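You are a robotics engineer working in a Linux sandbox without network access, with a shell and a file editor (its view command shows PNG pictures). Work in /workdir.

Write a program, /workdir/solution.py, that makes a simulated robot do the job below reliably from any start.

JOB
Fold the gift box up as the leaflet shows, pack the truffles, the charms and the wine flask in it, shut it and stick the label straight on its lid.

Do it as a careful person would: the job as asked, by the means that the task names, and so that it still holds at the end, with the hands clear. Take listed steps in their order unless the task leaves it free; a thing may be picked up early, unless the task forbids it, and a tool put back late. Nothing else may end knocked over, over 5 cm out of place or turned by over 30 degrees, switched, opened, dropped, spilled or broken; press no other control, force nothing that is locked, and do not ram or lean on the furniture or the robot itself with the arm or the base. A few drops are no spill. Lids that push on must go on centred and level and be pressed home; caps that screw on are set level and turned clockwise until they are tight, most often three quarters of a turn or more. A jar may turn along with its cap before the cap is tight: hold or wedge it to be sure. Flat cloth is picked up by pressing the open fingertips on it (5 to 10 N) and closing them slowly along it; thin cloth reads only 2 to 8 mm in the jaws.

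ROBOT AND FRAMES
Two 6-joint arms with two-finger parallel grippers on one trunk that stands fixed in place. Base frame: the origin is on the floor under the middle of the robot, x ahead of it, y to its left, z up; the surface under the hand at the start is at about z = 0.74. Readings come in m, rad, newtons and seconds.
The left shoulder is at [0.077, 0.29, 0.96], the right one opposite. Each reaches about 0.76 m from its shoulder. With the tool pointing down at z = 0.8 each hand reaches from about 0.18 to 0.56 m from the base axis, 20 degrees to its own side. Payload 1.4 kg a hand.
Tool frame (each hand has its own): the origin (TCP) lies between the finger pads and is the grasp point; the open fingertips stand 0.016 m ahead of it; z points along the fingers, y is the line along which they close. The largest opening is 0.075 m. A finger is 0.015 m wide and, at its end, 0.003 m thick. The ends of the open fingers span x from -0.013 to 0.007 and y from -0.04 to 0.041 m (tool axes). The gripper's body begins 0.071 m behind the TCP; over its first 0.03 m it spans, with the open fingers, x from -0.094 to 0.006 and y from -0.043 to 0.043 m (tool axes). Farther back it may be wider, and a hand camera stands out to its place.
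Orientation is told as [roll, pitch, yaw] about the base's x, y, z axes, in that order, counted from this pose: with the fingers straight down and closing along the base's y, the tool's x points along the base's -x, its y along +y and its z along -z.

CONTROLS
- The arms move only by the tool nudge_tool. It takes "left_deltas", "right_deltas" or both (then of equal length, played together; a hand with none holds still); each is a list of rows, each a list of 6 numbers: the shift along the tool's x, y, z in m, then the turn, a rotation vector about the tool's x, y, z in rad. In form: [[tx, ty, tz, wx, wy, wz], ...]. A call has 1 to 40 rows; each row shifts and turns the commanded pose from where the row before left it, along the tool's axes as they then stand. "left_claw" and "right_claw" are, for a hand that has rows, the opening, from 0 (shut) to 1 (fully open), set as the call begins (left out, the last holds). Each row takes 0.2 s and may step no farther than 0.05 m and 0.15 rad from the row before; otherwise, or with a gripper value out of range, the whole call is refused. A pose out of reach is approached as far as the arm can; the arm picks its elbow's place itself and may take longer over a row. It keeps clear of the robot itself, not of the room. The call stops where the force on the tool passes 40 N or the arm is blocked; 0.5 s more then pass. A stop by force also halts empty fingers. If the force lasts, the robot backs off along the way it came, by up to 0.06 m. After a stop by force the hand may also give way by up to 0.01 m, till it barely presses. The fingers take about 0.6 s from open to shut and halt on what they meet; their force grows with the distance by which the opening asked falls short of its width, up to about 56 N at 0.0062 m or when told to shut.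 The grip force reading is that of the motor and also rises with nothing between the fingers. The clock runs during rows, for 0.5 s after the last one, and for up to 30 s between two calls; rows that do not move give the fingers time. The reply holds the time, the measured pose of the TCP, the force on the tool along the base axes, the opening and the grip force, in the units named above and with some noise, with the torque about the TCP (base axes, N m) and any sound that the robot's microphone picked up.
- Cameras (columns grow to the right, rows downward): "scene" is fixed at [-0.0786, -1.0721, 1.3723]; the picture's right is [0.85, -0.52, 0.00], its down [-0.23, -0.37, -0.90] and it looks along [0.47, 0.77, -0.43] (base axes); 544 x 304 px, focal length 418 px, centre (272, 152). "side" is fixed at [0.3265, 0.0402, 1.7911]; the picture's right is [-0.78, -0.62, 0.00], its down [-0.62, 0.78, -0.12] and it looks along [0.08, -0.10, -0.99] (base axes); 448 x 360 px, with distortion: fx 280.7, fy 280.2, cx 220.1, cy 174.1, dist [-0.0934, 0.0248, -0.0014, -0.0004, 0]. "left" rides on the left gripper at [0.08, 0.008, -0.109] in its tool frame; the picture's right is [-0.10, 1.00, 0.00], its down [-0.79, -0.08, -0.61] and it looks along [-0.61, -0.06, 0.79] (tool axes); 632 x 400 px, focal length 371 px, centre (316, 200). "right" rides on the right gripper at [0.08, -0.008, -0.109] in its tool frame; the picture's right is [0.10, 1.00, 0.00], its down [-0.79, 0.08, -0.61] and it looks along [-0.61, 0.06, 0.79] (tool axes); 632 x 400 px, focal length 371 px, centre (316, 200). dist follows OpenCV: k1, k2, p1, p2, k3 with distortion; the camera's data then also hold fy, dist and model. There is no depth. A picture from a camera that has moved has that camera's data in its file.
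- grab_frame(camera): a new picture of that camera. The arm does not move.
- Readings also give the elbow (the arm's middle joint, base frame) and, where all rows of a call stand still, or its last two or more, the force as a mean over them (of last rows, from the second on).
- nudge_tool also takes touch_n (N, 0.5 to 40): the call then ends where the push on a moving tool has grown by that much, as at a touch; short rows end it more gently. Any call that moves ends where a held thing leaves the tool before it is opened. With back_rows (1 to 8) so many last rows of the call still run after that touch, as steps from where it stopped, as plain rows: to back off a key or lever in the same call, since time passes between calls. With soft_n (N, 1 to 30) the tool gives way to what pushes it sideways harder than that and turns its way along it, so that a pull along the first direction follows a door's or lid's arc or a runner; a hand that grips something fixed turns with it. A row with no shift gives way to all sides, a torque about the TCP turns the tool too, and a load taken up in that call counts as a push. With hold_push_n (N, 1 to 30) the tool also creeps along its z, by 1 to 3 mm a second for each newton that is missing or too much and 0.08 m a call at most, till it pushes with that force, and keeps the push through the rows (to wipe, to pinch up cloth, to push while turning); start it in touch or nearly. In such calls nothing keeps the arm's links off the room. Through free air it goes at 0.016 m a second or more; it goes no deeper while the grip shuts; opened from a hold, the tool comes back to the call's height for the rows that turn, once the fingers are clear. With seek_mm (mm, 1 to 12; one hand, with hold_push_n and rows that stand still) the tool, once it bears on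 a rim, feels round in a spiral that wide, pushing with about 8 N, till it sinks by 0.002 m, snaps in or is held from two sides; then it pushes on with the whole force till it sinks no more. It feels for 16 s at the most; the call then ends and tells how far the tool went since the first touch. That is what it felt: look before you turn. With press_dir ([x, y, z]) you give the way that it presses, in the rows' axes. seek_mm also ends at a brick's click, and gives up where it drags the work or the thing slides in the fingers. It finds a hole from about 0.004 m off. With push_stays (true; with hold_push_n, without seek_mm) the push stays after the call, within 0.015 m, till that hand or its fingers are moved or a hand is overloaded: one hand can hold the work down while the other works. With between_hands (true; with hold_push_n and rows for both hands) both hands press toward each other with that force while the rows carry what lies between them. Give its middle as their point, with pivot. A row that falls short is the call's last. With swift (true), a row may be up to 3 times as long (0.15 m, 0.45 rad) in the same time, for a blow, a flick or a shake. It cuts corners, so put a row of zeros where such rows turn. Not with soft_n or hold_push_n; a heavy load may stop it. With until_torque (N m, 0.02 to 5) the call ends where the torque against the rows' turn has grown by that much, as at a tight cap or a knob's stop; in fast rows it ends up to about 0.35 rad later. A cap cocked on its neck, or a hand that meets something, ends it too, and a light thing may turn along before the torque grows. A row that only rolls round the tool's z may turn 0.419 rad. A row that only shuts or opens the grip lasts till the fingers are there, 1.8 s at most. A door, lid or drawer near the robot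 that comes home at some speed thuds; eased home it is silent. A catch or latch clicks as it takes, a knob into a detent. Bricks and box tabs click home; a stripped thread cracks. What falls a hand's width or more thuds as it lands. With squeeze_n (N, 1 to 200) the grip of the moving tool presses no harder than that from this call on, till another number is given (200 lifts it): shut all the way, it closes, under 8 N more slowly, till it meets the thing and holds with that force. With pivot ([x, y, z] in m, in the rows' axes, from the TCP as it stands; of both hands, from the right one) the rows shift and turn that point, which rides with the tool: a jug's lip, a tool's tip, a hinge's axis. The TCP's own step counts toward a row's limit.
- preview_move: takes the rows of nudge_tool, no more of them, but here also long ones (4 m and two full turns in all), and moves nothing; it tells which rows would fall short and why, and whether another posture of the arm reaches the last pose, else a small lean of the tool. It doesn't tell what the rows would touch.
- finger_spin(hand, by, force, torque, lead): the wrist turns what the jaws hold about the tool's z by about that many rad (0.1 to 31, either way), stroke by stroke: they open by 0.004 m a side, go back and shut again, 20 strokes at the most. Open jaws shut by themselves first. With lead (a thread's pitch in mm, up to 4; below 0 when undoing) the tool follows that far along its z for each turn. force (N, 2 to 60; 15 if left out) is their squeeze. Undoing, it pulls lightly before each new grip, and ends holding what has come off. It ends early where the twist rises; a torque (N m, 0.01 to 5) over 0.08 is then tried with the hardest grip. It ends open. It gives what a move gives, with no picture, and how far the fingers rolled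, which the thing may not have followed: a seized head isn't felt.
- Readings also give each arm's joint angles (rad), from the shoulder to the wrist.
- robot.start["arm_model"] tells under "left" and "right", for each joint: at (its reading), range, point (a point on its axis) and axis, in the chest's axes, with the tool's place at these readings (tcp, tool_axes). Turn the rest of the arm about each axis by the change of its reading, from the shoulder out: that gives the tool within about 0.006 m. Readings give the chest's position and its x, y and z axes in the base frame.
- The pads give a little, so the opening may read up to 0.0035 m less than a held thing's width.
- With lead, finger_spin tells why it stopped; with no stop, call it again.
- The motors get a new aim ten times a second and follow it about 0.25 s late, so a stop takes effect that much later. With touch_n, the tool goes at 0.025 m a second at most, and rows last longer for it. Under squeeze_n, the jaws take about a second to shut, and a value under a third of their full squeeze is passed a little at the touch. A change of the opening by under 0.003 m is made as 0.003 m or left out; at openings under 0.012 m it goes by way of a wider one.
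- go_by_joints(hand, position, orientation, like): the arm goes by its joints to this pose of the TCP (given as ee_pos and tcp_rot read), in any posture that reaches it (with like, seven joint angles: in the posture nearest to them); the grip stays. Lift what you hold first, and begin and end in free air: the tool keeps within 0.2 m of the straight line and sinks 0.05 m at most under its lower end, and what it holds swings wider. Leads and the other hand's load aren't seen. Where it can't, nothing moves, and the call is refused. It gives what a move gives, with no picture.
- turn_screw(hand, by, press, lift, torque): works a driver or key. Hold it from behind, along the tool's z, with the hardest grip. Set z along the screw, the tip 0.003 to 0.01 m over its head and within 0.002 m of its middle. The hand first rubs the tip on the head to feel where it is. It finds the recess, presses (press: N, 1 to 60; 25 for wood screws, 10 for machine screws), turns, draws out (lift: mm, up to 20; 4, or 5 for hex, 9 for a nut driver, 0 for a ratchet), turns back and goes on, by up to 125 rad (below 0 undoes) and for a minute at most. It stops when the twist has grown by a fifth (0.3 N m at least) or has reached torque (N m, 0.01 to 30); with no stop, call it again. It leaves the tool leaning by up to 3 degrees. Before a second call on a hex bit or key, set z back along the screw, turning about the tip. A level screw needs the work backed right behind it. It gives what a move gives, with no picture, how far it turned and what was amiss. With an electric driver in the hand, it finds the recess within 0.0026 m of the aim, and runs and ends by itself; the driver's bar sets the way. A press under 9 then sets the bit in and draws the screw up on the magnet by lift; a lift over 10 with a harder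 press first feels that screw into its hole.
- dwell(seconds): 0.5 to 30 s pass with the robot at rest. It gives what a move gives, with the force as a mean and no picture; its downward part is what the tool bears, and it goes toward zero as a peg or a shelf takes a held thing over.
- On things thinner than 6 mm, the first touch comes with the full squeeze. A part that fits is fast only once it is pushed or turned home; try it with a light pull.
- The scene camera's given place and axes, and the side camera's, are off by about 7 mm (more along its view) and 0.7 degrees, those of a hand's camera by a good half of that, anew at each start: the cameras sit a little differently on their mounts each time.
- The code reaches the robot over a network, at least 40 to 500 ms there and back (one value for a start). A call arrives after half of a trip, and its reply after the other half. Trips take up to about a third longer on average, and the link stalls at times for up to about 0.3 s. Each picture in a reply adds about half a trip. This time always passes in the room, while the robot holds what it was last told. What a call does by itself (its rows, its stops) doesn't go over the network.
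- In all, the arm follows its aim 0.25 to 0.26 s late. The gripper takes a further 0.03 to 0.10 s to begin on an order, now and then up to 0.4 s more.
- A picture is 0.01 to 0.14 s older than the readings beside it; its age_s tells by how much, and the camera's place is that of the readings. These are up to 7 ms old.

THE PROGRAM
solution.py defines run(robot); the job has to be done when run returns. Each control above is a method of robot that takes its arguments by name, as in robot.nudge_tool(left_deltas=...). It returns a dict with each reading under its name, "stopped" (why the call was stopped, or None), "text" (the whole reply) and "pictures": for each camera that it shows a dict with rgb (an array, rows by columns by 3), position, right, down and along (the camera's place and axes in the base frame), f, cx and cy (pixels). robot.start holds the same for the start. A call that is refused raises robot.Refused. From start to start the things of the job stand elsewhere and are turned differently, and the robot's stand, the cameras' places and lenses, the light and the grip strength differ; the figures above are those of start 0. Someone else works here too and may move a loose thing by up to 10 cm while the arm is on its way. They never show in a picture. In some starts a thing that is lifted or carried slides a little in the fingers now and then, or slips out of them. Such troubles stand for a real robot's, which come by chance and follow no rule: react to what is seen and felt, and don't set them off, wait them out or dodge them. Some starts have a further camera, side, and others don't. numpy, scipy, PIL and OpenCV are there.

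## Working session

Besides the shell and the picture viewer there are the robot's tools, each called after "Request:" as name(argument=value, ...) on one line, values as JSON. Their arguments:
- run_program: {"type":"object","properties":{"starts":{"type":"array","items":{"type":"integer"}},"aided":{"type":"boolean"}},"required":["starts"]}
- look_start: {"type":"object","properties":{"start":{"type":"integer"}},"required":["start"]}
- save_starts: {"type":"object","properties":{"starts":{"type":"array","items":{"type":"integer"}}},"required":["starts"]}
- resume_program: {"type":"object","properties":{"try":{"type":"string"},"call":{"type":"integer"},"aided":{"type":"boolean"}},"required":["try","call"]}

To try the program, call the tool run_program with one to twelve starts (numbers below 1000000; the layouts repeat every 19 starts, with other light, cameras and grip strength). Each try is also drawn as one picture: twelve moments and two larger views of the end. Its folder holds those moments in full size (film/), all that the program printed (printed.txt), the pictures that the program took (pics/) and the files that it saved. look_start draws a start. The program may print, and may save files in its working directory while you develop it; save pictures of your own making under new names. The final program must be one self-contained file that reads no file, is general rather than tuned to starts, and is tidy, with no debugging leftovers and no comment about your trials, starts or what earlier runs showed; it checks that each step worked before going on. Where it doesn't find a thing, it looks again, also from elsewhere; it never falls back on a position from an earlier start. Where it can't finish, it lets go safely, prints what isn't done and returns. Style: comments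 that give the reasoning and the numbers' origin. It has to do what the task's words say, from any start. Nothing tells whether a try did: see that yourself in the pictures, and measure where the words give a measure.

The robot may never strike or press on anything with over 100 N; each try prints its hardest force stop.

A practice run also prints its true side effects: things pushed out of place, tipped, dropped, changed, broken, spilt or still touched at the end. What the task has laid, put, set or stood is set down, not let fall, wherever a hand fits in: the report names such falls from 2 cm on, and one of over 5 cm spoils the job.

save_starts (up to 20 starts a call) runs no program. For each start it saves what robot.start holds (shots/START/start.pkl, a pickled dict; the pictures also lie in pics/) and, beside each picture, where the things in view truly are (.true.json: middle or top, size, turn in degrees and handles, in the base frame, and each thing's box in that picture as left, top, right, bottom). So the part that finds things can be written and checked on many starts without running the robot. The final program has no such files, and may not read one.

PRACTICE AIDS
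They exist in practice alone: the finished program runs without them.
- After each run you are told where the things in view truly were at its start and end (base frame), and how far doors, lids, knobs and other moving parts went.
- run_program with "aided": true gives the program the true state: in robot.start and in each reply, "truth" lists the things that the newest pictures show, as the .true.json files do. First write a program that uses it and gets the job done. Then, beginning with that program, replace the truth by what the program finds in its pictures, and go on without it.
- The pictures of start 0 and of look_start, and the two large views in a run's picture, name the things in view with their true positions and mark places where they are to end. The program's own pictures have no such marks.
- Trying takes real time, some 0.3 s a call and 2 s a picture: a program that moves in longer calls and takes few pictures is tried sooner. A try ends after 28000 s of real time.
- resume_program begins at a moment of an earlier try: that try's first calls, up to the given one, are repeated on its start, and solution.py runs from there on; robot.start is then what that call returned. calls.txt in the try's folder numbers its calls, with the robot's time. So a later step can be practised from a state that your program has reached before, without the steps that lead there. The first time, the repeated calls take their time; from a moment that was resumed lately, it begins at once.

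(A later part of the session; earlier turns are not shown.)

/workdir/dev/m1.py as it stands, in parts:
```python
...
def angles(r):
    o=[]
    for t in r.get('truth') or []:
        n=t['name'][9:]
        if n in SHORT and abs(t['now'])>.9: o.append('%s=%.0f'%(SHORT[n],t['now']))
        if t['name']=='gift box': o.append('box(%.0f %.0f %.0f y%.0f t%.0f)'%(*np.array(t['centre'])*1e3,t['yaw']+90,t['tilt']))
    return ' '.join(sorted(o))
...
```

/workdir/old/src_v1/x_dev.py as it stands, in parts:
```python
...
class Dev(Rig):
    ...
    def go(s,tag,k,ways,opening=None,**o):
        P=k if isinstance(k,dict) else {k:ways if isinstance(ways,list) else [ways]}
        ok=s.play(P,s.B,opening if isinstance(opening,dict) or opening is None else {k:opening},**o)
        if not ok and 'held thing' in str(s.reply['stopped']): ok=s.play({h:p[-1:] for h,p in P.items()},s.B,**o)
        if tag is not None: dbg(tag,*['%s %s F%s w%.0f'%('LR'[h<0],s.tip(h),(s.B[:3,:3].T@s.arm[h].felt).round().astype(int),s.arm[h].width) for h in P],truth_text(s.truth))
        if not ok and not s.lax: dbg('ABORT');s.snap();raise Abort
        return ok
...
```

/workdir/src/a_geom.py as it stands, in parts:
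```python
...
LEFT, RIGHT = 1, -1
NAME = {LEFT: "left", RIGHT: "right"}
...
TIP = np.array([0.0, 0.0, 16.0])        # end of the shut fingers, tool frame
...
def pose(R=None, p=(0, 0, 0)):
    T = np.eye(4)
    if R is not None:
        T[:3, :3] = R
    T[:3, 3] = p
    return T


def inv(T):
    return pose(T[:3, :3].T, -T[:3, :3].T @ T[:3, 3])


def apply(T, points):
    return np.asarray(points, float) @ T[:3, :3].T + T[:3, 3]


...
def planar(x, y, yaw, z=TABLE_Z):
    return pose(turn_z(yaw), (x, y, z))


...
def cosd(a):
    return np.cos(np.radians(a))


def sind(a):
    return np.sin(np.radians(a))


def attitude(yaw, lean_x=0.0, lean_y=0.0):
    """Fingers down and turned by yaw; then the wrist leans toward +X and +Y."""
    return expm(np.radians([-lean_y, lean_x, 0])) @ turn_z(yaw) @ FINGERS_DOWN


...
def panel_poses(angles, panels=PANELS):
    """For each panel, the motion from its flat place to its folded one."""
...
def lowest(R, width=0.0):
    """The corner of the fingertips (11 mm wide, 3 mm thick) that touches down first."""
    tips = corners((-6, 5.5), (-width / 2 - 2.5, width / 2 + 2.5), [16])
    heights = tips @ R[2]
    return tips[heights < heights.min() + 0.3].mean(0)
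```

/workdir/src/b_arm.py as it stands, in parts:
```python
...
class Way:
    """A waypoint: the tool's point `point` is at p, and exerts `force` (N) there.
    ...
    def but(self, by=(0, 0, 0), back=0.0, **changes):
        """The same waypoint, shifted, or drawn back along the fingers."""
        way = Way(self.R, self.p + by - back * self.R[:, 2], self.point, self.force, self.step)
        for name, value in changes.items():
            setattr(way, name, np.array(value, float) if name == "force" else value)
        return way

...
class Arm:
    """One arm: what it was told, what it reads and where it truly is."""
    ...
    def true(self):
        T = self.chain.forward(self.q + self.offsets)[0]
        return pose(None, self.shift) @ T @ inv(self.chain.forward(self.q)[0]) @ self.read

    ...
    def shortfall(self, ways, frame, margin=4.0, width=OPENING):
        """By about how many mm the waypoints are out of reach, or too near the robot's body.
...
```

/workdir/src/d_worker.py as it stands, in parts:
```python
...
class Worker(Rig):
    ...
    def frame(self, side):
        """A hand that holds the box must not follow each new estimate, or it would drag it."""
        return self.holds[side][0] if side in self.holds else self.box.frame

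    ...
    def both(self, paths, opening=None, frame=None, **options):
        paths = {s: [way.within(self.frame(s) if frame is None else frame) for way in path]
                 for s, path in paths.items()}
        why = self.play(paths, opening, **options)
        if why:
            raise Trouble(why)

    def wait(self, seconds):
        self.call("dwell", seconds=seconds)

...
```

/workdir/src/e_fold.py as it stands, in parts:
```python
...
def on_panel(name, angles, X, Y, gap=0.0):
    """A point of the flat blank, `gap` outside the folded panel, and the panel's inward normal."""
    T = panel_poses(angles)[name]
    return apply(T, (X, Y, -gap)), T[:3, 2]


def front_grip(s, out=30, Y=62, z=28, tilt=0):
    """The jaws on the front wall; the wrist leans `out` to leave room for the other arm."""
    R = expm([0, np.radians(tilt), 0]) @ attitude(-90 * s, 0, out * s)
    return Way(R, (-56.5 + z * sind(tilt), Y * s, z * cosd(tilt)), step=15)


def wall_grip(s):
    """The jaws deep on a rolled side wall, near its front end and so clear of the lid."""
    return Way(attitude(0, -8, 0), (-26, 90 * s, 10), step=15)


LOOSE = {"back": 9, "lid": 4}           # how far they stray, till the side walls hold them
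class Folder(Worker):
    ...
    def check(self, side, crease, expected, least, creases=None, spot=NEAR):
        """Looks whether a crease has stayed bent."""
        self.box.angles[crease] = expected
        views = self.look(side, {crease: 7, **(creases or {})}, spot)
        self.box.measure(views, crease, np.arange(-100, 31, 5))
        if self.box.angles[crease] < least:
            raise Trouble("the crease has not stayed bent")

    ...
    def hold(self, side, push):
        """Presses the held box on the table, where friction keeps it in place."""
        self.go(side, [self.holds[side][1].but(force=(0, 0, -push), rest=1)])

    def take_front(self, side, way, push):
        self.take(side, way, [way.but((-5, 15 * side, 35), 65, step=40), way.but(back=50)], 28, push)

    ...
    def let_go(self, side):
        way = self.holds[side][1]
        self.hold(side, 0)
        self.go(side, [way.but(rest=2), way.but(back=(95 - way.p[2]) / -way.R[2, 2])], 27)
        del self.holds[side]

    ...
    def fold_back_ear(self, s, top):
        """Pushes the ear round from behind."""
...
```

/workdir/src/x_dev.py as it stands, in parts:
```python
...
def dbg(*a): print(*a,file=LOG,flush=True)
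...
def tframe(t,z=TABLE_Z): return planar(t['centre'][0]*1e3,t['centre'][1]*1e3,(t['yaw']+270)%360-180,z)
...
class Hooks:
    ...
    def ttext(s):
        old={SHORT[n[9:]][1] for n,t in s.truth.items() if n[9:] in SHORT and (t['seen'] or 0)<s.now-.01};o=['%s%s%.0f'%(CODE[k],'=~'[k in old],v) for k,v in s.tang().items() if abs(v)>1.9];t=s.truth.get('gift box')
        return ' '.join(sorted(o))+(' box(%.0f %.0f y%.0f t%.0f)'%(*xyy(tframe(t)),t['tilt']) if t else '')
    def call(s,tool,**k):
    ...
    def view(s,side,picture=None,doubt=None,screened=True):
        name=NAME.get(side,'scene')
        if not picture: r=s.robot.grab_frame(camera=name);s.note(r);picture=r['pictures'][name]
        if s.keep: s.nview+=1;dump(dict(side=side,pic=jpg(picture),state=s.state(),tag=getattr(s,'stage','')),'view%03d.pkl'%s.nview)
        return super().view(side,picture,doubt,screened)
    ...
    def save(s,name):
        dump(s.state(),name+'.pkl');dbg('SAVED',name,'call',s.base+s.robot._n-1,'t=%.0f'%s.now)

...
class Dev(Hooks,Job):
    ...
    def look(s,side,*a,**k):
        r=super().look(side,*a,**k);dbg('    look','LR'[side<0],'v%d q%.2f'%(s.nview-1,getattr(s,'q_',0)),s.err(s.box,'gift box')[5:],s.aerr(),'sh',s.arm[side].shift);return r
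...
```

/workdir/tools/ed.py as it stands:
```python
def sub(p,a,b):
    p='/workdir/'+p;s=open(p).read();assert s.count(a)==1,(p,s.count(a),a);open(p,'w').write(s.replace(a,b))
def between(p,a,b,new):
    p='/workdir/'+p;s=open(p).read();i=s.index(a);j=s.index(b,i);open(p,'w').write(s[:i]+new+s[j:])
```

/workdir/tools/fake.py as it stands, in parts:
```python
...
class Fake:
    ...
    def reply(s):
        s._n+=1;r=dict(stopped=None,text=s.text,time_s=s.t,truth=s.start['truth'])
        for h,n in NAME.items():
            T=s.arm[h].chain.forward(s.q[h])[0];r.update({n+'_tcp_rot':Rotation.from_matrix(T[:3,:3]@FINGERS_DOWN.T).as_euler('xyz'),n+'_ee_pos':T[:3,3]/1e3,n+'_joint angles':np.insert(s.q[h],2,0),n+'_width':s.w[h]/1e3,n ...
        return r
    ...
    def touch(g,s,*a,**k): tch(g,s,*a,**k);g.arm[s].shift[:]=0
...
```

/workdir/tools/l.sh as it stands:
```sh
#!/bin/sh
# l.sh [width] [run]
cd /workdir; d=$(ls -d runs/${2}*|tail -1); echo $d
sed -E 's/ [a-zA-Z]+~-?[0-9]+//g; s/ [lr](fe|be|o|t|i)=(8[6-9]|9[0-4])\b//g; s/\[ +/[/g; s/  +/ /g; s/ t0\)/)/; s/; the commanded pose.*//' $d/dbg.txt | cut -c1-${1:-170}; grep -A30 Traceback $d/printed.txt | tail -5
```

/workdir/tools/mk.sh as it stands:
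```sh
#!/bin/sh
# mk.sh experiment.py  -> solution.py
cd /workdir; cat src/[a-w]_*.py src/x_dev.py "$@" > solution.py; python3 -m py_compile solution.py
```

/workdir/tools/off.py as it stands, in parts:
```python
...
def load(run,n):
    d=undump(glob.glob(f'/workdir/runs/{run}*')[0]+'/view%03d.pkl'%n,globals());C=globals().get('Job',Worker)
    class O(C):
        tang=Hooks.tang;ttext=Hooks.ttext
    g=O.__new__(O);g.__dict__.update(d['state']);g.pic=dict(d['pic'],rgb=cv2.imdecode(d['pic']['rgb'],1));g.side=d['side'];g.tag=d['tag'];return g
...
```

```bash
cd /workdir && sed -n '/def clamp_walls/,/def roll_wall/p;/def fold_left_side/,/def fold_right_side/p' old/e_fold_clamp.py; tools/l.sh 150 087 | grep -v "^ c" | tail -22 | head -16; ls runs/087_start7/*.pkl | tr '\n' ' ' | sed 's#runs/087_start7/##g'
```

```text
    def clamp_walls(self):
        """Holds the front and back walls nearly upright with the right hand alone.

        Its far finger draws the back wall in by the flat back ear. The back of its near finger
        lands on the folded front ear, and friction then keeps the front wall as the left hand
        has set it. Leaning in, a wall would stop the inner wall; leaning out by over 10 degrees,
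        its ear would.
        """
        X, tilt = -16, -7
        if RIGHT not in self.holds:
            slope = 1 / np.tan(np.radians(self.box.angles["back"]))
            self.go(RIGHT, [HALF_TURNED, clamp(20, 190, 150, step=40),
                            clamp(14 + 130 * slope, 190, 112, step=40)], OPENING)
            self.go(RIGHT, [clamp(12 + 130 * slope, 130, 110), clamp(15 + 74 * slope, 75, 100), clamp(0, 75)])
        for _ in range(4):
            if LEFT not in self.holds:
                self.take_front(LEFT, front_grip(LEFT, 28, 56, 45, self.box.angles["front"] - 90), 8)
            if RIGHT in self.holds:
                self.go(RIGHT, [self.holds.pop(RIGHT)[1].but(), clamp(X + 6, 75, step=6)])
            self.holds[LEFT] = self.holds[LEFT][0], front_grip(LEFT, 28, 56, 45, tilt)
            self.hold(LEFT, 8)
            way = clamp(X, 63, force=(-2, 0, -9), step=3)
            self.go(RIGHT, [clamp(X, 75, force=(-1.5, 0, 0), step=6).but(rest=2), way.but(force=(-2, 0, -3)),
                            way.but(rest=2)])
            self.holds[RIGHT] = self.box.frame, way
            self.let_go(LEFT)
            self.box.angles.update(front=86, back=86)
            self.look(LEFT, {"front": 6, "back": 5, "lid": 3, ("outer", LEFT): 4})
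            front, back = self.box.angles["front"] - 86, self.box.angles["back"] - 86
            if abs(front) < 3.5 and abs(back) < 3.5:
                return
            X, tilt = X + 1.1 * back, tilt - front      # a degree is 1.1 mm at the far finger
        raise Trouble("the front and back walls can't be held upright")

    def roll_wall(self, s):
    def fold_left_side(self):
        def work(job):
            job.look(LEFT, {**LOOSE, ("outer", LEFT): 4})
            job.take_front(LEFT, front_grip(LEFT, 28, 56, 45), 8)
            job.let_go(RIGHT)
            job.look(RIGHT, LOOSE)
            job.attempt("folding an ear", job.fold_front_ear, RIGHT)
            job.clamp_walls()
            job.roll_wall(LEFT)
            job.lock_wall(LEFT)
            job.go(RIGHT, [clamp(-10, 75, step=10), clamp(20, 78, 104), clamp(30, 130, 125, step=30),
                           clamp(20, 160, 160, step=30), HALF_TURNED])
            del job.holds[RIGHT]
            job.box.angles.update(front=83, back=83)

        self.carry(RIGHT, (345, 0, 3), work, 8)
        work(self)

    def fold_right_side(self):
161 c77 carry R | B=66 F=90 box(327 -13 y0)
 look L v30 q0.99 e(-1.8 0.4 y-0.1) L-12 sh [-2.6 2.1 -1.9]
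 look L v32 q0.99 e(-2.8 -0.3 y-0.2) lbe+4 L-11 sh [-3.6 4.7 -1.6]
187 c81 fold_back_ear L | box(328 -13 y0)
 look L v34 q0.99 e(-1.7 -0.8 y-0.6) lbe+4 lfe-3 L-11 sh [-1.6 5.3 -0.9]
205 c88 fold_front_ear L | box(330 -13 y-1)
 look L v36 q0.99 e(-2.6 1.4 y-0.6) lo-39 lbe-7 lfe-5 L-11 sh [-0.3 3.8 -2.5]
230 c95 raise_flap L | box(333 -15 y0)
SAVED s3 call 104 t=230
236 c104 carry R | B=68 F=90 lfe=85 lt=4 box(343 0 y4)
 look L v38 q0.98 e(-2.6 0.6 y-0.6) lo-40 lbe-7 lfe-5 L-11 sh [-3.5 4.4 -1.5]
 look R v40 q0.98 e(-2.6 1.0 y0.0) lbe+4 lfe-5 L-12 sh [-1.9 0.8 -0.1]
 look R v42 q0.99 e(-2.9 0.0 y-0.3) rfe-5 lbe+4 lfe-4 L-12 sh [-0.6 0.2 -1.3]
270 c116 fold_front_ear R | box(348 3 y5)
 look L v44 q0.98 e(-2.7 -0.8 y-0.6) rfe-4 lfe-3 sh [-0.0 4.0 -0.5]
 look L v46 q0.98 e(-1.7 -0.9 y-0.2) lbe+5 lfe-3 sh [0.8 3.9 -1.1]
c104.pkl c116.pkl c123.pkl c35.pkl c39.pkl c57.pkl c63.pkl c77.pkl c81.pkl c88.pkl c95.pkl s2.pkl s3.pkl view022.pkl view023.pkl view024.pkl view025.pkl view026.pkl view027.pkl view028.pkl view029.pkl view030.pkl view031.pkl view032.pkl view033.pkl view034.pkl view035.pkl view036.pkl view037.pkl view038.pkl view039.pkl view040.pkl view041.pkl view042.pkl view043.pkl view044.pkl view045.pkl view046.pkl view047.pkl view048.pkl view049.pkl view050.pkl view051.pkl 
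```

```bash
cd /workdir && cat > v/t33.py <<'E'
import sys;sys.path.insert(0,'/workdir/tools');import chk
from off import *
d=pickle.load(open('shots/7/start.pkl','rb'));A={s:Arm(s,d) for s in NAME}
for bx in (330,348):
 for lean,X,z,B in((40,22,18,68),(40,18,8,88),(32,17,16,68),(32,13,6,88),(26,12,14,68),(26,8,5,88)):
    w=Way(attitude(0,-lean),(X,-91,z));an={'back':B,'front':88,('back ear',-1):89,('front ear',-1):89,('back ear',1):89,('front ear',1):89}
    F=planar(bx,0,3);l=front_grip(1,28,56,45)
    print(bx,lean,B,chk.check(an,{-1:(w.pose(),30),1:(l.pose(),3)},F),'short %.0f'%A[-1].shortfall([w,w.but(back=70)],F,4,30))
    if B==88: print('      roll',chk.check(an,{-1:(w.pose(),3),1:(Way(attitude(0,-7,4),(-36,43,48),(0,-39,16)).pose(),75)},F).split('|')[-1])
E
python3 v/t33.py
```

```text
330 40 68 R frontER:2@6,1,-55 | L front:0@0,-2,-10 | hands:55 ctl:45 short 10
330 40 88 R (floor:3) front:12@6,11,-82 frontER:1@6,1,-55 (outerR:3) | L front:0@0,-2,-10 | hands:55 ctl:37 short 17
      roll  hands:68 ctl:58
330 32 68 R frontER:7@6,1,-55 | L front:0@0,-2,-10 | hands:57 ctl:52 short 0
330 32 88 R (floor:2) lid:7@-92,15,-54 frontER:1@6,1,-55 wingR:7@-92,-15,-54 (outerR:2) | L front:0@0,-2,-10 | hands:56 ctl:45 short 0
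      roll  hands:63 ctl:48
330 26 68 R frontER:9@6,1,-55 | L front:0@0,-2,-10 | hands:58 ctl:56 short 0
330 26 88 R (floor:2) lid:0@-92,15,-54 frontER:1@6,1,-55 wingR:0@-92,-15,-54 (outerR:2) | L front:0@0,-2,-10 | hands:60 ctl:50 short 0
      roll  hands:53 ctl:44
348 40 68 R frontER:2@6,1,-55 | L front:0@0,-2,-10 | hands:55 ctl:47 short 0
348 40 88 R (floor:3) front:12@6,11,-82 frontER:1@6,1,-55 (outerR:3) | L front:0@0,-2,-10 | hands:57 ctl:39 short 5
      roll  hands:68 ctl:61
348 32 68 R frontER:7@6,1,-55 | L front:0@0,-2,-10 | hands:57 ctl:53 short 0
348 32 88 R (floor:2) lid:7@-92,15,-54 frontER:1@6,1,-55 wingR:7@-92,-15,-54 (outerR:2) | L front:0@0,-2,-10 | hands:58 ctl:46 short 0
      roll  hands:65 ctl:51
348 26 68 R frontER:9@6,1,-55 | L front:0@0,-2,-10 | hands:58 ctl:58 short 0
348 26 88 R (floor:2) lid:0@-92,15,-54 frontER:1@6,1,-55 wingR:0@-92,-15,-54 (outerR:2) | L front:0@0,-2,-10 | hands:60 ctl:52 short 0
      roll  hands:55 ctl:47
```

```bash
cd /workdir && PYTHONPATH=tools python3 - <<'E'
from ed import *
sub('src/x_dev.py',"        return ' '.join(sorted(o))+(","""        if 'back' in old and t:
            for h in NAME:
                e=s.truth.get('gift box %s back ear'%NAME[h])
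                if e and ('back ear',h) not in old:
                    p=apply(inv(tframe(t)),1e3*np.array(e['centre']));B=np.arange(30,100,.5);o.append('b=%.0f'%B[np.abs(56.5+36.2*cosd(B)-25.4*sind(e['now'])*sind(B)-p[0]).argmin()]);break
        return ' '.join(sorted(o))+(""")
E
cat > dev/j3.py <<'E'

def run(robot):
    g=robot.g=Dev(robot,'087_start7/c123',123);g.watch=('x',)
    g.fold_back_ear(RIGHT,146);g.stage='x'
    def clip(X,z,Y=-92,**k): return Way(attitude(0,-32),(X,Y,z),**k)
    w=clip(17,16,-96,step=15)
    g.go(RIGHT,[w.but((0,-20,20),95,step=40),w.but(back=85,rest=2),w],40);g.save('a')
    g.go(RIGHT,[clip(17,16,rest=4)],0);g.holds[RIGHT]=g.box.frame,clip(17,16);g.save('b')
    g.go(RIGHT,[clip(17,16,rest=4)],0,squeeze_n=16);dbg(g.reply['left_grip_force'],g.reply['right_grip_force'])
    for X,z in((15,12),(13,8),(12,5)): g.go(RIGHT,[clip(X,z,force=(-3,0,-12),step=3,rest=2)]);g.view(None)
    g.go(RIGHT,[clip(12,7,rest=3)],0,squeeze_n=200);g.save('c')
    g.let_go(LEFT);g.look(LEFT,{'front':5,'back':7,'lid':3});g.go(RIGHT,[clip(12,7,force=(0,0,-6),rest=3)]);g.wait(10);g.go(RIGHT,[clip(12,7,force=(0,0,-6),rest=3)]);g.save('d')
E
tools/mk.sh dev/j3.py
```

```text
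(no output)
```

Request:
resume_program(try="087_start7", call=123, aided=true)

```text
start 7: the program ran to its end; ended at 331 s after 25 calls; force stops 0; side effects: gift box is still touched; gift box right back ear is still touched; gift box right side is still touched; gift box right front ear is still touched; picture: runs/089_start7/film.png
truly, at the start (base frame, m): gift box middle [0.383, 0.024, 0.741], turned -70.0 degrees; truffles middle [0.388, 0.352, 0.753], turned 74.0 degrees; gift box inside top [0.387, 0.026, 0.743], turned -70.0 degrees; charms middle [0.47, 0.328, 0.753], turned 74.0 degrees; wine flask middle [0.307, 0.376, 0.755], turned 164.0 degrees; label middle [0.395, -0.358, 0.815], turned -105.0 degrees; gift box left inner wall middle [0.313, 0.218, 0.741], turned to 0.0 degrees (shut 90.0, open 0.0); gift box left wall top middle [0.326, 0.182, 0.741], turned to 0.0 degrees (shut 90.0, open 0.0); gift box left outer wall middle [0.339, 0.146, 0.741], turned to -0.0 degrees (shut 90.0, open 0.0); gift box front wall middle [0.297, -0.007, 0.741], turned to 0.0 degrees (shut 90.0, open 0.0); gift box right front ear middle [0.338, -0.115, 0.741], turned to -0.0 degrees (shut 90.0, open 0.0); gift box left back ear middle [0.429, 0.164, 0.741], turned to 0.0 degrees (shut 90.0, open 0.0); gift box left front ear middle [0.259, 0.101, 0.741], turned to -0.0 degrees (shut 90.0, open 0.0); gift tray middle [0.388, 0.352, 0.746], turned 74.0 degrees; gift box right outer wall middle [0.428, -0.097, 0.741], turned to -0.0 degrees (shut 90.0, open 0.0); gift box left lid wing middle [0.517, 0.189, 0.741], turned to 0.0 degrees (shut 90.0, open 0.0)
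truly, at the end (base frame, m): gift box middle [0.345, 0.001, 0.741], turned -87.0 degrees; truffles middle [0.388, 0.352, 0.753], turned 74.0 degrees; gift box inside top [0.349, 0.001, 0.743], turned -87.0 degrees; charms middle [0.47, 0.328, 0.753], turned 74.0 degrees; label middle [0.395, -0.358, 0.815], turned -105.0 degrees; gift box right outer wall middle [0.352, -0.128, 0.742], turned to 0.1 degrees (shut 90.0, open 0.0); gift box right back ear middle [0.392, -0.087, 0.781], turned to 88.8 degrees (shut 90.0, open 0.0); gift box right front ear middle [0.306, -0.092, 0.782], turned to 88.5 degrees (shut 90.0, open 0.0); gift box right wall top middle [0.354, -0.167, 0.742], turned to 0.3 degrees (shut 90.0, open 0.0); gift box left inner wall middle [0.335, 0.186, 0.806], turned to 1.3 degrees (shut 90.0, open 0.0); gift box back wall middle [0.411, 0.004, 0.776], turned to 73.9 degrees (shut 90.0, open 0.0); gift box right inner wall middle [0.356, -0.205, 0.742], turned to 0.1 degrees (shut 90.0, open 0.0); gift box front wall middle [0.277, -0.003, 0.775], turned to 69.8 degrees (shut 90.0, open 0.0); gift box left wall top middle [0.337, 0.156, 0.782], turned to 3.5 degrees (shut 90.0, open 0.0); gift box left lid wing middle [0.43, 0.114, 0.862], turned to 0.8 degrees (shut 90.0, open 0.0); gift box left front ear middle [0.295, 0.091, 0.782], turned to 82.8 degrees (shut 90.0, open 0.0)
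truly, parts that move: gift box left inner wall turns from 90 (shut) to 0 (open) degrees: 0 at the start, 0 to 1.5 on the way, 1.3 at the end; gift box left wall top turns from 90 (shut) to 0 (open) degrees: 0 at the start, 0 to 3.7 on the way, 3.5 at the end; gift box left outer wall turns from 90 (shut) to 0 (open) degrees: -0 at the start, -0 to 37.7 on the way, 33.1 at the end; gift box front wall turns from 90 (shut) to 0 (open) degrees: 0 at the start, 0 to 90 on the way, 69.8 at the end; gift box right front ear turns from 90 (shut) to 0 (open) degrees: -0 at the start, -0 to 145.7 on the way, 88.5 at the end; gift box left back ear turns from 90 (shut) to 0 (open) degrees: 0 at the start, 0 to 72.7 on the way, 72.7 at the end; gift box left front ear turns from 90 (shut) to 0 (open) degrees: -0 at the start, -0 to 85.2 on the way, 82.8 at the end; gift box right outer wall turns from 90 (shut) to 0 (open) degrees: -0 at the start, -0 to 0.5 on the way, 0.1 at the end
```

```bash
cd /workdir && tools/l.sh 170
```

```text
runs/089_start7
 look R v44 q0.99 e(-2.5 1.4 y-0.3) lo+3 rfe-5 lbe+4 lfe-4 L-11 rbe+4 sh [-0.1 -0.8 0.9]
294 c123 fold_back_ear R | box(346 2 y4)
 c131 R [17 -96 16]>[17 -96 16] F[-1 0 1] w40 | B=61 F=89 lbe=73 lfe=84 lo=33 lt=4 rbe=80 rfe=83 box(346 2 y4)
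SAVED a call 131 t=300
 c132 R [17 -92 16]>[17 -91 17] F[-1 -1 0] w2 | B=61 F=89 lbe=73 lfe=84 lo=33 lt=4 box(346 2 y4)
SAVED b call 132 t=302
 c133 R [17 -92 16]>[17 -91 16] F[-1 -1 2] w3 | B=61 F=89 lbe=73 lfe=83 lo=33 lt=4 box(346 2 y4)
54.7 18.4
 c134 R [15 -92 12]>[4 -93 5] F[4 1 10] w3 | B=74 F=89 lbe=73 lfe=84 lo=33 lt=4 box(345 1 y3)
 c136 R [13 -92 8]>[3 -94 4] F[1 -1 21] w3 | B=74 F=89 lbe=73 lfe=84 lo=33 lt=4 box(345 1 y3)
 c138 R [12 -92 5]>[1 -95 1] F[-1 -2 26] w3 | B=74 F=89 lbe=73 lfe=84 lo=33 lt=4 box(345 1 y3)
 c140 R [12 -92 7]>[8 -94 7] F[-5 -3 10] w2 | B=74 F=89 lbe=73 lfe=84 lo=33 lt=4 box(345 1 y3)
SAVED c call 140 t=310
 c141 L [-56 56 45]>[-57 58 45] F[-2 1 0] w2 | B=74 F=89 lbe=73 lfe=84 lo=33 lt=4 box(345 1 y3)
 c142 L [-56 83 95]>[-57 83 95] F[0 0 -2] w27 | B=74 F=88 lfe=83 lo=33 lt=4 box(345 1 y3)
 c143 L [-30 150 145]>[-30 150 146] F[0 1 1] w75 | B=74 F=70 lt=4 box(345 1 y3)
 look L v49 q0.96 e(-3.1 -0.1 y-0.2) lo+3 rfe-10 lbe+4 lfe-3 L-11 rbe-9 sh [-2.3 2.4 -1.0]
 c146 R [12 -92 7]>[7 -93 5] F[-4 -2 17] w2 | B=74 F=70 lt=4 box(345 1 y3)
 c148 R [12 -92 7]>[7 -93 5] F[-3 0 17] w2 | B=74 F=70 lt=4 box(345 1 y3)
SAVED d call 148 t=331
```

```bash
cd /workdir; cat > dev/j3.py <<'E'

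def run(robot):
    g=robot.g=Dev(robot,'088_start7/c130',130);g.watch=('x',);g.stage='x'
    ear, rest = ("back ear", RIGHT), g.box.angles["back"];dbg(rest)
    def at(wall, push=0.0):
        T = panel_poses({"back": wall, ear: min(g.box.angles[ear], 88)})[ear]
        z, x = np.array([-cosd(50), sind(50), 0]), np.array([-sind(50), -cosd(50), 0])
        return Way(T[:3, :3] @ np.c_[x, np.cross(z, x), z], apply(T, (90, -128, 1.3)), (0, 0, 0), push*np.array([-.5,0,-.87]), 5)
    way = at(rest)
    g.go(RIGHT, [way.but((0, -40, 30), 70, step=40), way.but(back=55, step=15), way.but(step=12)], 30)
    g.go(RIGHT, [way.but(rest=3)], 0);g.holds[RIGHT] = g.box.frame, way;g.save('a')
    g.go(RIGHT,[at(rest+6,8).but(rest=1)]);H=g.holds[LEFT][1]
    for w in (26,30,34,38,42):
        g.go(LEFT,[H.but((0,5-w/2,0),rest=3)],w)
        p=apply(inv(g.frame(RIGHT)),g.arm[RIGHT].true()[:3,3]);dbg('R',p)
        if p[2]<at(rest+7).p[2]: break
    for wall in (80,90): g.go(RIGHT,[at(wall,8).but(rest=2)])
    g.save('b')
    for w in (25,15): g.go(LEFT,[H.but((0,min(5-w/2,0),0),rest=2)],w)
    g.go(LEFT,[H.but(rest=3)],0);g.view(None);g.save('c')
    g.go(LEFT,[H.but(rest=3)],0,squeeze_n=18)
    g.go(LEFT,[wall_grip(LEFT).but(force=(0,0,-20),step=4,rest=1)])
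    g.go(LEFT,[wall_grip(LEFT).but(rest=2)],0,squeeze_n=200)
E
tools/mk.sh dev/j3.py
```

```text
(no output)
```

Request:
resume_program(try="088_start7", call=130, aided=true)

```text
start 7: the program crashed; ended at 313 s after 12 calls; force stops 1, the hardest at 46 N; side effects: gift box right back ear is still touched; gift box left side is still touched; gift box left inner is still touched; picture: runs/090_start7/film.png
truly, at the start (base frame, m): gift box middle [0.383, 0.024, 0.741], turned -70.0 degrees; truffles middle [0.388, 0.352, 0.753], turned 74.0 degrees; gift box inside top [0.387, 0.026, 0.743], turned -70.0 degrees; charms middle [0.47, 0.328, 0.753], turned 74.0 degrees; wine flask middle [0.307, 0.376, 0.755], turned 164.0 degrees; label middle [0.395, -0.358, 0.815], turned -105.0 degrees; gift box left inner wall middle [0.313, 0.218, 0.741], turned to 0.0 degrees (shut 90.0, open 0.0); gift box left wall top middle [0.326, 0.182, 0.741], turned to 0.0 degrees (shut 90.0, open 0.0); gift box left outer wall middle [0.339, 0.146, 0.741], turned to -0.0 degrees (shut 90.0, open 0.0); gift box front wall middle [0.297, -0.007, 0.741], turned to 0.0 degrees (shut 90.0, open 0.0); gift box right front ear middle [0.338, -0.115, 0.741], turned to -0.0 degrees (shut 90.0, open 0.0); gift box left back ear middle [0.429, 0.164, 0.741], turned to 0.0 degrees (shut 90.0, open 0.0); gift box left front ear middle [0.259, 0.101, 0.741], turned to -0.0 degrees (shut 90.0, open 0.0); gift tray middle [0.388, 0.352, 0.746], turned 74.0 degrees; gift box right outer wall middle [0.428, -0.097, 0.741], turned to -0.0 degrees (shut 90.0, open 0.0); gift box left lid wing middle [0.517, 0.189, 0.741], turned to 0.0 degrees (shut 90.0, open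 0.0)
truly, at the end (base frame, m): gift box middle [0.361, -0.004, 0.742], turned -81.0 degrees; truffles middle [0.388, 0.352, 0.753], turned 74.0 degrees; gift box inside top [0.365, -0.003, 0.743], turned -81.0 degrees; charms middle [0.47, 0.328, 0.753], turned 74.0 degrees; wine flask middle [0.307, 0.376, 0.755], turned 164.0 degrees; label middle [0.395, -0.358, 0.815], turned -105.0 degrees; gift box right back ear middle [0.419, -0.089, 0.783], turned to 82.4 degrees (shut 90.0, open 0.0); gift box left front ear middle [0.307, 0.079, 0.781], turned to 89.3 degrees (shut 90.0, open 0.0); gift box left inner wall middle [0.35, 0.066, 0.789], turned to 111.4 degrees (shut 90.0, open 0.0); gift box left wall top middle [0.346, 0.087, 0.816], turned to 36.1 degrees (shut 90.0, open 0.0); gift box left outer wall middle [0.346, 0.089, 0.777], turned to 89.4 degrees (shut 90.0, open 0.0); gift box right outer wall middle [0.38, -0.131, 0.742], turned to 0.1 degrees (shut 90.0, open 0.0); gift box left back ear middle [0.392, 0.092, 0.783], turned to 89.2 degrees (shut 90.0, open 0.0); gift box right wall top middle [0.386, -0.17, 0.742], turned to 0.3 degrees (shut 90.0, open 0.0); gift box front wall middle [0.296, -0.014, 0.776], turned to 75.9 degrees (shut 90.0, open 0.0); gift box right front ear middle [0.314, -0.127, 0.775], turned to 0.7 degrees (shut 90.0, open 0.0)
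truly, parts that move: gift box left inner wall turns from 90 (shut) to 0 (open) degrees: 0 at the start, 0 to 117.8 on the way, 111.4 at the end; gift box left wall top turns from 90 (shut) to 0 (open) degrees: 0 at the start, 0 to 54.4 on the way, 36.1 at the end; gift box left outer wall turns from 90 (shut) to 0 (open) degrees: -0 at the start, -0 to 90 on the way, 89.4 at the end; gift box front wall turns from 90 (shut) to 0 (open) degrees: 0 at the start, 0 to 89.5 on the way, 75.9 at the end; gift box right front ear turns from 90 (shut) to 0 (open) degrees: -0 at the start, -0 to 0.8 on the way, 0.7 at the end; gift box left back ear turns from 90 (shut) to 0 (open) degrees: 0 at the start, 0 to 90.9 on the way, 89.2 at the end; gift box left front ear turns from 90 (shut) to 0 (open) degrees: -0 at the start, -0 to 89.6 on the way, 89.3 at the end; gift box right outer wall turns from 90 (shut) to 0 (open) degrees: -0 at the start, -0 to 0.5 on the way, 0.1 at the end
Traceback (most recent call last):
  File "solution.py", line 1945, in run
    g.go(LEFT,[wall_grip(LEFT).but(force=(0,0,-20),step=4,rest=1)])
    ~~~~^^^^^^^^^^^^^^^^^^^^^^^^^^^^^^^^^^^^^^^^^^^^^^^^^^^^^^^^^^^
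  File "solution.py", line 798, in go
    self.both({side: ways}, None if opening is None else {side: opening}, frame, **options)
    ~~~~~~~~~^^^^^^^^^^^^^^^^^^^^^^^^^^^^^^^^^^^^^^^^^^^^^^^^^^^^^^^^^^^^^^^^^^^^^^^^^^^^^^
  File "solution.py", line 805, in both
    raise Trouble(why)
<run_path>.Trouble: stopped in row 6 (left hand): the force on the tool passed its limit at 46 N (the readings are from after the stop); the commanded pose is now the measured one
```

```bash
cd /workdir && tools/l.sh 170
```

```text
runs/090_start7
68.42245739873461
 c131 R [34 -96 46]>[34 -95 46] F[-3 -1 1] w30 | F=79 b=68 li=117 lt=46 rbe=79 box(363 -2 y10)
 c132 R [34 -96 46]>[35 -96 46] F[-2 0 0] w2 | F=79 b=68 li=117 lt=46 rbe=81 box(363 -2 y10)
SAVED a call 132 t=300
 c133 R [29 -96 43]>[28 -95 42] F[2 0 10] w2 | F=79 b=69 li=117 lt=46 rbe=80 box(362 -2 y9)
 c134 L [-26 82 38]>[-29 79 41] F[-2 2 4] w29 | F=76 b=69 li=110 lt=38 rbe=80 box(362 -2 y9)
R [28.2 -94.9 42.1]
 c135 R [25 -96 41]>[27 -94 40] F[5 -1 10] w2 | F=76 b=69 li=110 lt=38 rbe=81 box(362 -2 y9)
 c136 R [19 -96 34]>[23 -94 37] F[7 -2 11] w2 | F=76 b=70 li=110 lt=38 rbe=82 box(360 -3 y8)
SAVED b call 136 t=306
 c137 L [-26 82 38]>[-29 80 42] F[-1 2 4] w28 | F=76 b=70 li=111 lt=37 rbe=82 box(360 -3 y8)
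 c138 L [-26 88 38]>[-28 81 42] F[0 -2 4] w27 | F=76 b=70 li=113 lt=36 rbe=82 box(360 -3 y8)
 c139 L [-26 90 38]>[-28 81 42] F[0 -2 5] w27 | F=76 b=70 li=113 lt=36 rbe=82 box(360 -3 y8)
SAVED c call 140 t=310
 c141 L [-26 90 38]>[-28 81 42] F[-1 -2 5] w28 | F=76 b=72 li=111 lt=36 rbe=82 box(360 -3 y8)
 !! stopped in row 6 (left hand): the force on the tool passed its limit at 46 N (the readings are from after the stop)
 c142 L [-30 78 38]>[-30 78 38] F[2 -1 12] w30 | F=76 b=69 li=111 lt=36 rbe=82 box(361 -4 y9)
    self.both({side: ways}, None if opening is None else {side: opening}, frame, **options)
    ~~~~~~~~~^^^^^^^^^^^^^^^^^^^^^^^^^^^^^^^^^^^^^^^^^^^^^^^^^^^^^^^^^^^^^^^^^^^^^^^^^^^^^^
  File "solution.py", line 805, in both
    raise Trouble(why)
<run_path>.Trouble: stopped in row 6 (left hand): the force on the tool passed its limit at 46 N (the readings are from after the stop); the commanded pose is now the measured one
```

```bash
cd /workdir && tools/l.sh 150 087 | sed -n '/flip/,+0p;/c6[3-9] /p;/c7[0-6] /p' | head -20; cat > dev/j3.py <<'E'

def run(robot):
    g=self=robot.g=Dev(robot,'087_start7/c63',63);g.watch=('x',)
    lean = attitude(-90, 20, 40)
    pin = Way(lean, (112, 82, 1.5), lowest(lean))
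    def swung(angle, inward, onward):
        radial, tangent = np.array([-cosd(angle), 0, sind(angle)]), np.array([sind(angle), 0, cosd(angle)])
        way = front_grip(RIGHT, z=27, tilt=min(angle / 3 - 5, 8))
        return way.but((113, 0, 1) + 113 * radial, force=onward * tangent - inward * radial, step=12)
    self.go(LEFT, [pin.but((5, 48, 90)), pin.but((0, 0, 14))], 0)
    self.touch(LEFT, lean, pin.p[:2], 1.5, pin.point)
    self.go(LEFT, [pin.but(force=(0, 0, -19))])
    self.go(RIGHT, [swung(angle, min(angle / 7, 10), min(3 + angle / 16, 7.5)) for angle in range(6, 103, 6)])
    for onward in (7.5, 10, 12.5, 15):
        self.go(RIGHT, [swung(102, 10, onward).but(rest=3)])
        if apply(inv(self.frame(RIGHT)) @ self.arm[RIGHT].true(), TIP)[0] > swung(102, 0, 0).p[0]: break
    self.go(RIGHT, [swung(105, 14, 7)])
    self.go(LEFT, [pin.but((38, 58, 70)), Way(attitude(-45, -10, 20), (130, 270, 190), pin.point)])
    g.stage='x'
    self.go(RIGHT, [swung(angle, 14 - (angle - 110) / 5, 5) for angle in range(110, 141, 6)]);g.view(None);g.save('a')
    def heel(angle,push,gap=0):
        radial, tangent = np.array([-cosd(angle), 0, sind(angle)]), np.array([sind(angle), 0, cosd(angle)])
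        return Way(attitude(-90,-25,18),(56.5,55,2)+55*radial-gap*tangent,force=push*tangent,step=8)
    self.go(LEFT,[Way(attitude(-70,-15,20),(60,160,150)),heel(140,0,50).but(step=40),heel(140,0,10).but(step=15),heel(140,5).but(rest=1)])
    push={LEFT:5,RIGHT:8}
    for k in range(5):
        for s in NAME: push[s]+=np.clip(31-np.linalg.norm(g.arm[s].felt),-4,9)
        a=min(142+2*k,148)
        self.both({LEFT:[heel(a,push[LEFT]).but(rest=2)],RIGHT:[swung(a,.8*push[RIGHT],.6*push[RIGHT])]})
    self.wait(5);g.view(None)
    self.both({LEFT:[heel(146,10),heel(140,0),heel(138,0,50).but(step=20),Way(attitude(-70,-15,20),(20,220,150))],RIGHT:[swung(144,7,5),swung(140,5,4)]})
    self.go(RIGHT, [swung(angle, 3 * (angle > 60), -1) for angle in range(130, -1, -10)])
    self.hold(RIGHT, 10);self.look(LEFT,LOOSE);self.hold(RIGHT,10)
E
tools/mk.sh dev/j3.py
```

```text
 c64 L [112 82 16]>[113 83 16] F[1 -1 1] w0 | F=87 box(320 -18 y0)
 c65 L [112 82 2]>[114 87 -2] F[1 0 11] w0 | F=87 box(320 -18 y0)
 c66 L [112 82 2]>[113 88 -3] F[2 0 24] w0 | F=87 box(320 -18 y0)
 c67 R [84 -62 138]>[116 -64 133] F[-4 0 3] w2 | B=111 F=-22 box(402 -20 y4 t111)
 c68 R [84 -62 138]>[116 -64 133] F[-2 -1 4] w2 | B=111 F=-22 box(402 -20 y4 t111)
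 c69 R [90 -62 137]>[118 -64 130] F[-2 -1 8] w2 | B=114 F=-24 box(404 -20 y3 t114)
 c70 L [130 270 190]>[130 270 190] F[5 0 0] w0 | B=115 F=-25 box(404 -19 y3 t115)
 c71 R [154 -62 91]>[147 -65 95] F[4 0 19] w2 | B=140 F=-50 L=9 ro=-4 box(409 -22 y0 t149)
 c73 R [-59 -62 28]>[-58 -60 29] F[-2 -2 6] w2 | B=66 F=84 box(314 -19 y0)
 c74 R [-56 -62 28]>[-56 -63 28] F[-2 -1 14] w2 | B=66 F=89 box(314 -19 y0)
 c75 L [-30 150 145]>[-31 149 145] F[1 -2 0] w75 | B=66 F=89 box(314 -19 y0)
156 c63 flip | box(314 -19 y0)
156 c63 flip | box(314 -19 y0)
```

Request:
resume_program(try="087_start7", call=63, aided=true)

```text
start 7: the program crashed; ended at 177 s after 29 calls; force stops 0; side effects: gift box front is still touched; picture: runs/091_start7/film.png
truly, at the start (base frame, m): gift box middle [0.383, 0.024, 0.741], turned -70.0 degrees; truffles middle [0.388, 0.352, 0.753], turned 74.0 degrees; gift box inside top [0.387, 0.026, 0.743], turned -70.0 degrees; charms middle [0.47, 0.328, 0.753], turned 74.0 degrees; wine flask middle [0.307, 0.376, 0.755], turned 164.0 degrees; label middle [0.395, -0.358, 0.815], turned -105.0 degrees; gift box left inner wall middle [0.313, 0.218, 0.741], turned to 0.0 degrees (shut 90.0, open 0.0); gift box left wall top middle [0.326, 0.182, 0.741], turned to 0.0 degrees (shut 90.0, open 0.0); gift box left outer wall middle [0.339, 0.146, 0.741], turned to -0.0 degrees (shut 90.0, open 0.0); gift box front wall middle [0.297, -0.007, 0.741], turned to 0.0 degrees (shut 90.0, open 0.0); gift box right front ear middle [0.338, -0.115, 0.741], turned to -0.0 degrees (shut 90.0, open 0.0); gift box left back ear middle [0.429, 0.164, 0.741], turned to 0.0 degrees (shut 90.0, open 0.0); gift box left front ear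 middle [0.259, 0.101, 0.741], turned to -0.0 degrees (shut 90.0, open 0.0); gift tray middle [0.388, 0.352, 0.746], turned 74.0 degrees; gift box right outer wall middle [0.428, -0.097, 0.741], turned to -0.0 degrees (shut 90.0, open 0.0); gift box left lid wing middle [0.517, 0.189, 0.741], turned to 0.0 degrees (shut 90.0, open 0.0)
truly, at the end (base frame, m): gift box middle [0.22, -0.011, 0.777], turned -91.0 degrees; truffles middle [0.388, 0.352, 0.753], turned 74.0 degrees; gift box inside top [0.216, -0.011, 0.778], turned -91.0 degrees; charms middle [0.47, 0.328, 0.753], turned 74.0 degrees; wine flask middle [0.307, 0.376, 0.755], turned 164.0 degrees; label middle [0.395, -0.358, 0.815], turned -105.0 degrees; gift box right front ear middle [0.264, -0.127, 0.779], turned to 1.2 degrees (shut 90.0, open 0.0); gift box right lid wing middle [0.245, -0.12, 0.741], turned to 0.0 degrees (shut 90.0, open 0.0); gift box front wall middle [0.265, -0.012, 0.78], turned to -127.0 degrees (shut 90.0, open 0.0); gift box right outer wall middle [0.218, -0.14, 0.778], turned to -0.6 degrees (shut 90.0, open 0.0); gift box lid middle [0.248, -0.012, 0.741], turned to 74.6 degrees (shut 90.0, open 0.0); gift box right back ear middle [0.177, -0.125, 0.776], turned to -9.2 degrees (shut 90.0, open 0.0); gift box right wall top middle [0.217, -0.179, 0.778], turned to -1.1 degrees (shut 90.0, open 0.0); gift box back wall middle [0.184, -0.011, 0.776], turned to 140.6 degrees (shut 90.0, open 0.0); gift box tuck flap middle [0.335, -0.014, 0.742], turned to 0.3 degrees (shut 90.0, open 0.0); gift box right inner wall middle [0.218, -0.217, 0.78], turned to -1.2 degrees (shut 90.0, open 0.0)
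truly, parts that move: gift box left inner wall turns from 90 (shut) to 0 (open) degrees: 0 at the start, -0.9 to 0 on the way, -0.5 at the end; gift box left wall top turns from 90 (shut) to 0 (open) degrees: 0 at the start, -0.8 to 0 on the way, -0.3 at the end; gift box left outer wall turns from 90 (shut) to 0 (open) degrees: -0 at the start, -3.4 to 3.4 on the way, 2 at the end; gift box front wall turns from 90 (shut) to 0 (open) degrees: 0 at the start, -128.1 to 87.2 on the way, -127 at the end; gift box right front ear turns from 90 (shut) to 0 (open) degrees: -0 at the start, -0 to 1.2 on the way, 1.2 at the end; gift box left back ear turns from 90 (shut) to 0 (open) degrees: 0 at the start, -10.7 to 0.3 on the way, -9.9 at the end; gift box left front ear turns from 90 (shut) to 0 (open) degrees: -0 at the start, -0 to 38.2 on the way, 19.6 at the end; gift box right outer wall turns from 90 (shut) to 0 (open) degrees: -0 at the start, -3.8 to 0.6 on the way, -0.6 at the end
Traceback (most recent call last):
  File "solution.py", line 1956, in run
    self.hold(RIGHT, 10);self.look(LEFT,LOOSE);self.hold(RIGHT,10)
                         ~~~~~~~~~^^^^^^^^^^^^
  File "solution.py", line 1882, in look
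    r=super().look(side,*a,**k);dbg('    look','LR'[side<0],'v%d q%.2f'%(s.nview-1,getattr(s,'q_',0)),s.err(s.box,'gift box')[5:],s.aerr(),'sh',s.arm[side].shift);return r
  File "solution.py", line 899, in look
    raise Trouble("the box isn't seen")
<run_path>.Trouble: the box isn't seen
```

```bash
cd /workdir && tools/l.sh 170
```

```text
runs/091_start7
 c71 R [147 -62 100]>[136 -65 101] F[3 0 16] w2 | B=138 F=-39 ro=-4 box(401 -21 y0 t139)
SAVED a call 72 t=138
 c73 L [99 55 37]>[103 58 46] F[-15 4 26] w0 | B=139 F=-45 L=4 lo=-3 ro=-3 box(412 -20 y-4 t144)
 c74 L [100 55 36]>[113 56 48] F[-11 3 23] w0 R [149 -62 97]>[155 -67 91] F[5 -2 14] w2 | B=140 F=-60 lbe=-4 lo=-2 box(422 -21 y-4 t156)
 c75 L [101 55 34]>[124 55 50] F[-9 3 18] w0 R [152 -62 94]>[165 -69 77] F[9 0 10] w2 | B=141 F=-78 lbe=-6 box(433 -22 y-4 t171)
 c76 L [102 55 33]>[122 56 38] F[-3 -3 9] w0 R [154 -62 91]>[122 -85 58] F[3 2 1] w2 | F=-90 L=53 b=100 lbe=-11 box(386 -32 y-8 t165)
 c77 L [103 55 31]>[104 76 17] F[-3 1 2] w0 R [156 -62 88]>[82 -103 55] F[3 0 2] w2 | F=-86 b=100 lbe=-10 lfe=22 lo=3 lw=3 box(343 -49 y-8 t160)
 c78 L [103 55 31]>[105 83 13] F[-2 0 1] w0 R [156 -62 88]>[55 -115 58] F[0 -1 3] w2 | F=-72 L=51 lfe=38 lo=2 box(314 -55 y-10 t168)
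 c81 L [20 220 150]>[20 220 150] F[1 -1 -1] w0 R [147 -62 100]>[132 -75 92] F[2 0 2] w2 | B=135 F=-67 L=34 rw=5 box(386 -24 y-2 t167)
 c82 R [-59 -62 28]>[-44 -47 37] F[2 1 6] w2 | B=140 F=-128 L=69 rbe=-8 box(226 -6 y-1 t151)
 c83 R [-56 -62 28]>[-50 -56 30] F[2 4 5] w2 | B=141 F=-127 L=74 rbe=-9 box(221 -11 y-1 t145)
 c84 L [-30 150 145]>[-31 149 146] F[0 1 1] w75 | B=141 F=-127 L=74 lfe=20 rbe=-9 box(220 -11 y-1 t145)
 nomatch v30 0.13
 c87 L [-30 165 175]>[-31 166 175] F[-1 0 0] w75 | B=141 F=-127 L=74 rbe=-9 box(220 -11 y-1 t145)
 nomatch v32 0.15
 c90 L [-30 180 205]>[-29 180 204] F[0 0 -1] w75 | B=141 F=-127 L=75 rbe=-9 box(220 -11 y-1 t145)
 nomatch v34 0.12
  File "solution.py", line 1882, in look
    r=super().look(side,*a,**k);dbg('    look','LR'[side<0],'v%d q%.2f'%(s.nview-1,getattr(s,'q_',0)),s.err(s.box,'gift box')[5:],s.aerr(),'sh',s.arm[side].shift);return r
  File "solution.py", line 899, in look
    raise Trouble("the box isn't seen")
<run_path>.Trouble: the box isn't seen
```

```bash
cd /workdir; for r in 043 047 055; do echo == $r; grep -h "li=1[0-9][0-9]\|click" runs/${r}_*/dbg.txt | sed -E 's/ +/ /g' | cut -c1-190 | tail -7; done
```

```text
== 043
p35 L [-8.8 68.7 33.9] F[ 2 -3 13] w36 B=69 F=90 box(316 -2 741 y0 t0) lbe=89 lfe=90 li=106 lo=89 lt=41
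p18 L [-10.4 74.6 32.2] F[ 1 -4 20] w26 B=69 F=90 box(316 -2 741 y0 t0) lbe=89 lfe=90 li=116 lo=90 lt=40
p0 L [-9.9 80.3 29.9] F[ 3 -1 20] w13 B=69 F=90 box(316 -2 741 y0 t0) lbe=90 lfe=90 li=124 lo=90 lt=49
rel L [-9.1 69.9 24.8] F[ 0 -4 6] w41 B=69 F=90 box(316 0 741 y0 t0) lbe=89 lfe=90 li=110 lo=89 lt=37
== 047
p0 L [-24.1 87.5 18.2] F[-1 1 14] w9 B=69 F=90 box(316 -2 741 y0 t0) lbe=90 lfe=90 li=126 lo=90 lt=52
F10 L [-26.6 90.1 15.8] F[ 0 -1 29] w8 B=68 F=90 box(316 -2 741 y0 t0) lbe=90 lfe=90 li=125 lo=90 lt=55
F20 L [-27.7 91.8 12.5] F[-2 1 37] w8 B=68 F=90 box(316 -2 741 y0 t0) lbe=90 lfe=90 li=124 lo=90 lt=55
F28 L [-24.9 88.4 18.2] F[ 0 1 16] w8 B=68 F=90 box(316 -2 742 y0 t0) lbe=90 lfe=90 li=124 lo=90 lt=55
R10 L [-29.3 92.7 12.4] F[ 0 -1 33] w8 B=67 F=90 box(316 -2 741 y0 t0) lbe=90 lfe=90 li=124 lo=90 lt=55
R20 L [-27.5 89.2 18.7] F[ 3 0 15] w8 B=67 F=90 box(316 -2 742 y0 t0) lbe=90 lfe=90 li=124 lo=90 lt=55
R28 L [-29.0 89.6 18.8] F[ 1 -1 14] w8 B=67 F=90 box(315 -1 742 y0 t0) lbe=90 lfe=90 li=124 lo=90 lt=55
== 055
sq L [-25.9 86.0 38.6] F[-3 1 2] w8 B=83 F=82 box(343 19 742 y-4 t0) lfe=90 li=109 lo=90 lt=71 rfe=86
sq L [-25.0 88.1 37.9] F[ 0 -3 1] w9 B=83 F=82 box(344 21 742 y-4 t0) lfe=90 li=109 lo=90 lt=71 rfe=84
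dn28 L [-26.0 88.1 35.6] F[-1 0 21] w9 B=83 F=82 box(344 21 742 y-4 t0) lfe=90 li=107 lo=90 lt=73 rfe=84
dn18 L [-25.7 88.1 25.5] F[-1 0 23] w9 B=83 F=82 box(344 20 742 y-5 t0) lfe=90 li=102 lo=90 lt=79 rfe=83
 !! heard: click, click
dn8 L [-25.6 87.7 16.1] F[ 0 0 22] w9 B=83 F=82 box(344 20 742 y-5 t0) lfe=90 li=100 lo=90 lt=80 rfe=82
dn-3 L [-25.2 87.3 4.7] F[-1 0 22] w9 B=83 F=83 box(344 20 742 y-5 t0) lfe=90 li=100 lo=90 lt=81 rfe=81
```

```bash
cd /workdir && cat > dev/j3.py <<'E'

def run(robot):
    g=self=robot.g=Dev(robot,'087_start7/s2',77);g.watch=('x',);g.stage='x'
    def on(a,push=0.,gap=2):
        p,n=on_panel('front',{'front':a},-116.5,55,gap)
        return Way(attitude(-90,-15,15),p,force=push*(n+(0,0,-.6)),step=6)
    for top in (150,158):
        g.go(RIGHT,[front_grip(RIGHT,tilt=t).but(force=(0,0,-6)) for t in (15,30,44)])
        g.go(LEFT,[on(134,0,50).but((0,60,40),step=40),on(134,0,40).but(step=25),on(134,0,10).but(step=12),on(135,3)],0)
        w=front_grip(RIGHT,tilt=44)
        g.both({RIGHT:[w.but(rest=2),w.but(rest=1)],LEFT:[on(136,3),on(141,4)]},{RIGHT:22})
        g.go(RIGHT,[w.but(back=58),w.but((0,-70,30),58)]);g.holds.pop(RIGHT)
        g.go(LEFT,[on(146,5),on(top,5).but(rest=2)]);g.view(None);g.wait(4);g.go(LEFT,[on(top,5)])
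        g.go(LEFT,[on(140,2),on(128,1),on(110,0,4),on(95,0,15).but(step=12),on(95,0,25).but((0,50,70),step=25)])
        g.box.angles['front']=84;g.look(LEFT,{**LOOSE,'front':9});dbg(g.box.angles['front'],g.ttext());g.save('f%d'%top)
        g.take_front(RIGHT,front_grip(RIGHT),8)
E
tools/mk.sh dev/j3.py
```

```text
(no output)
```

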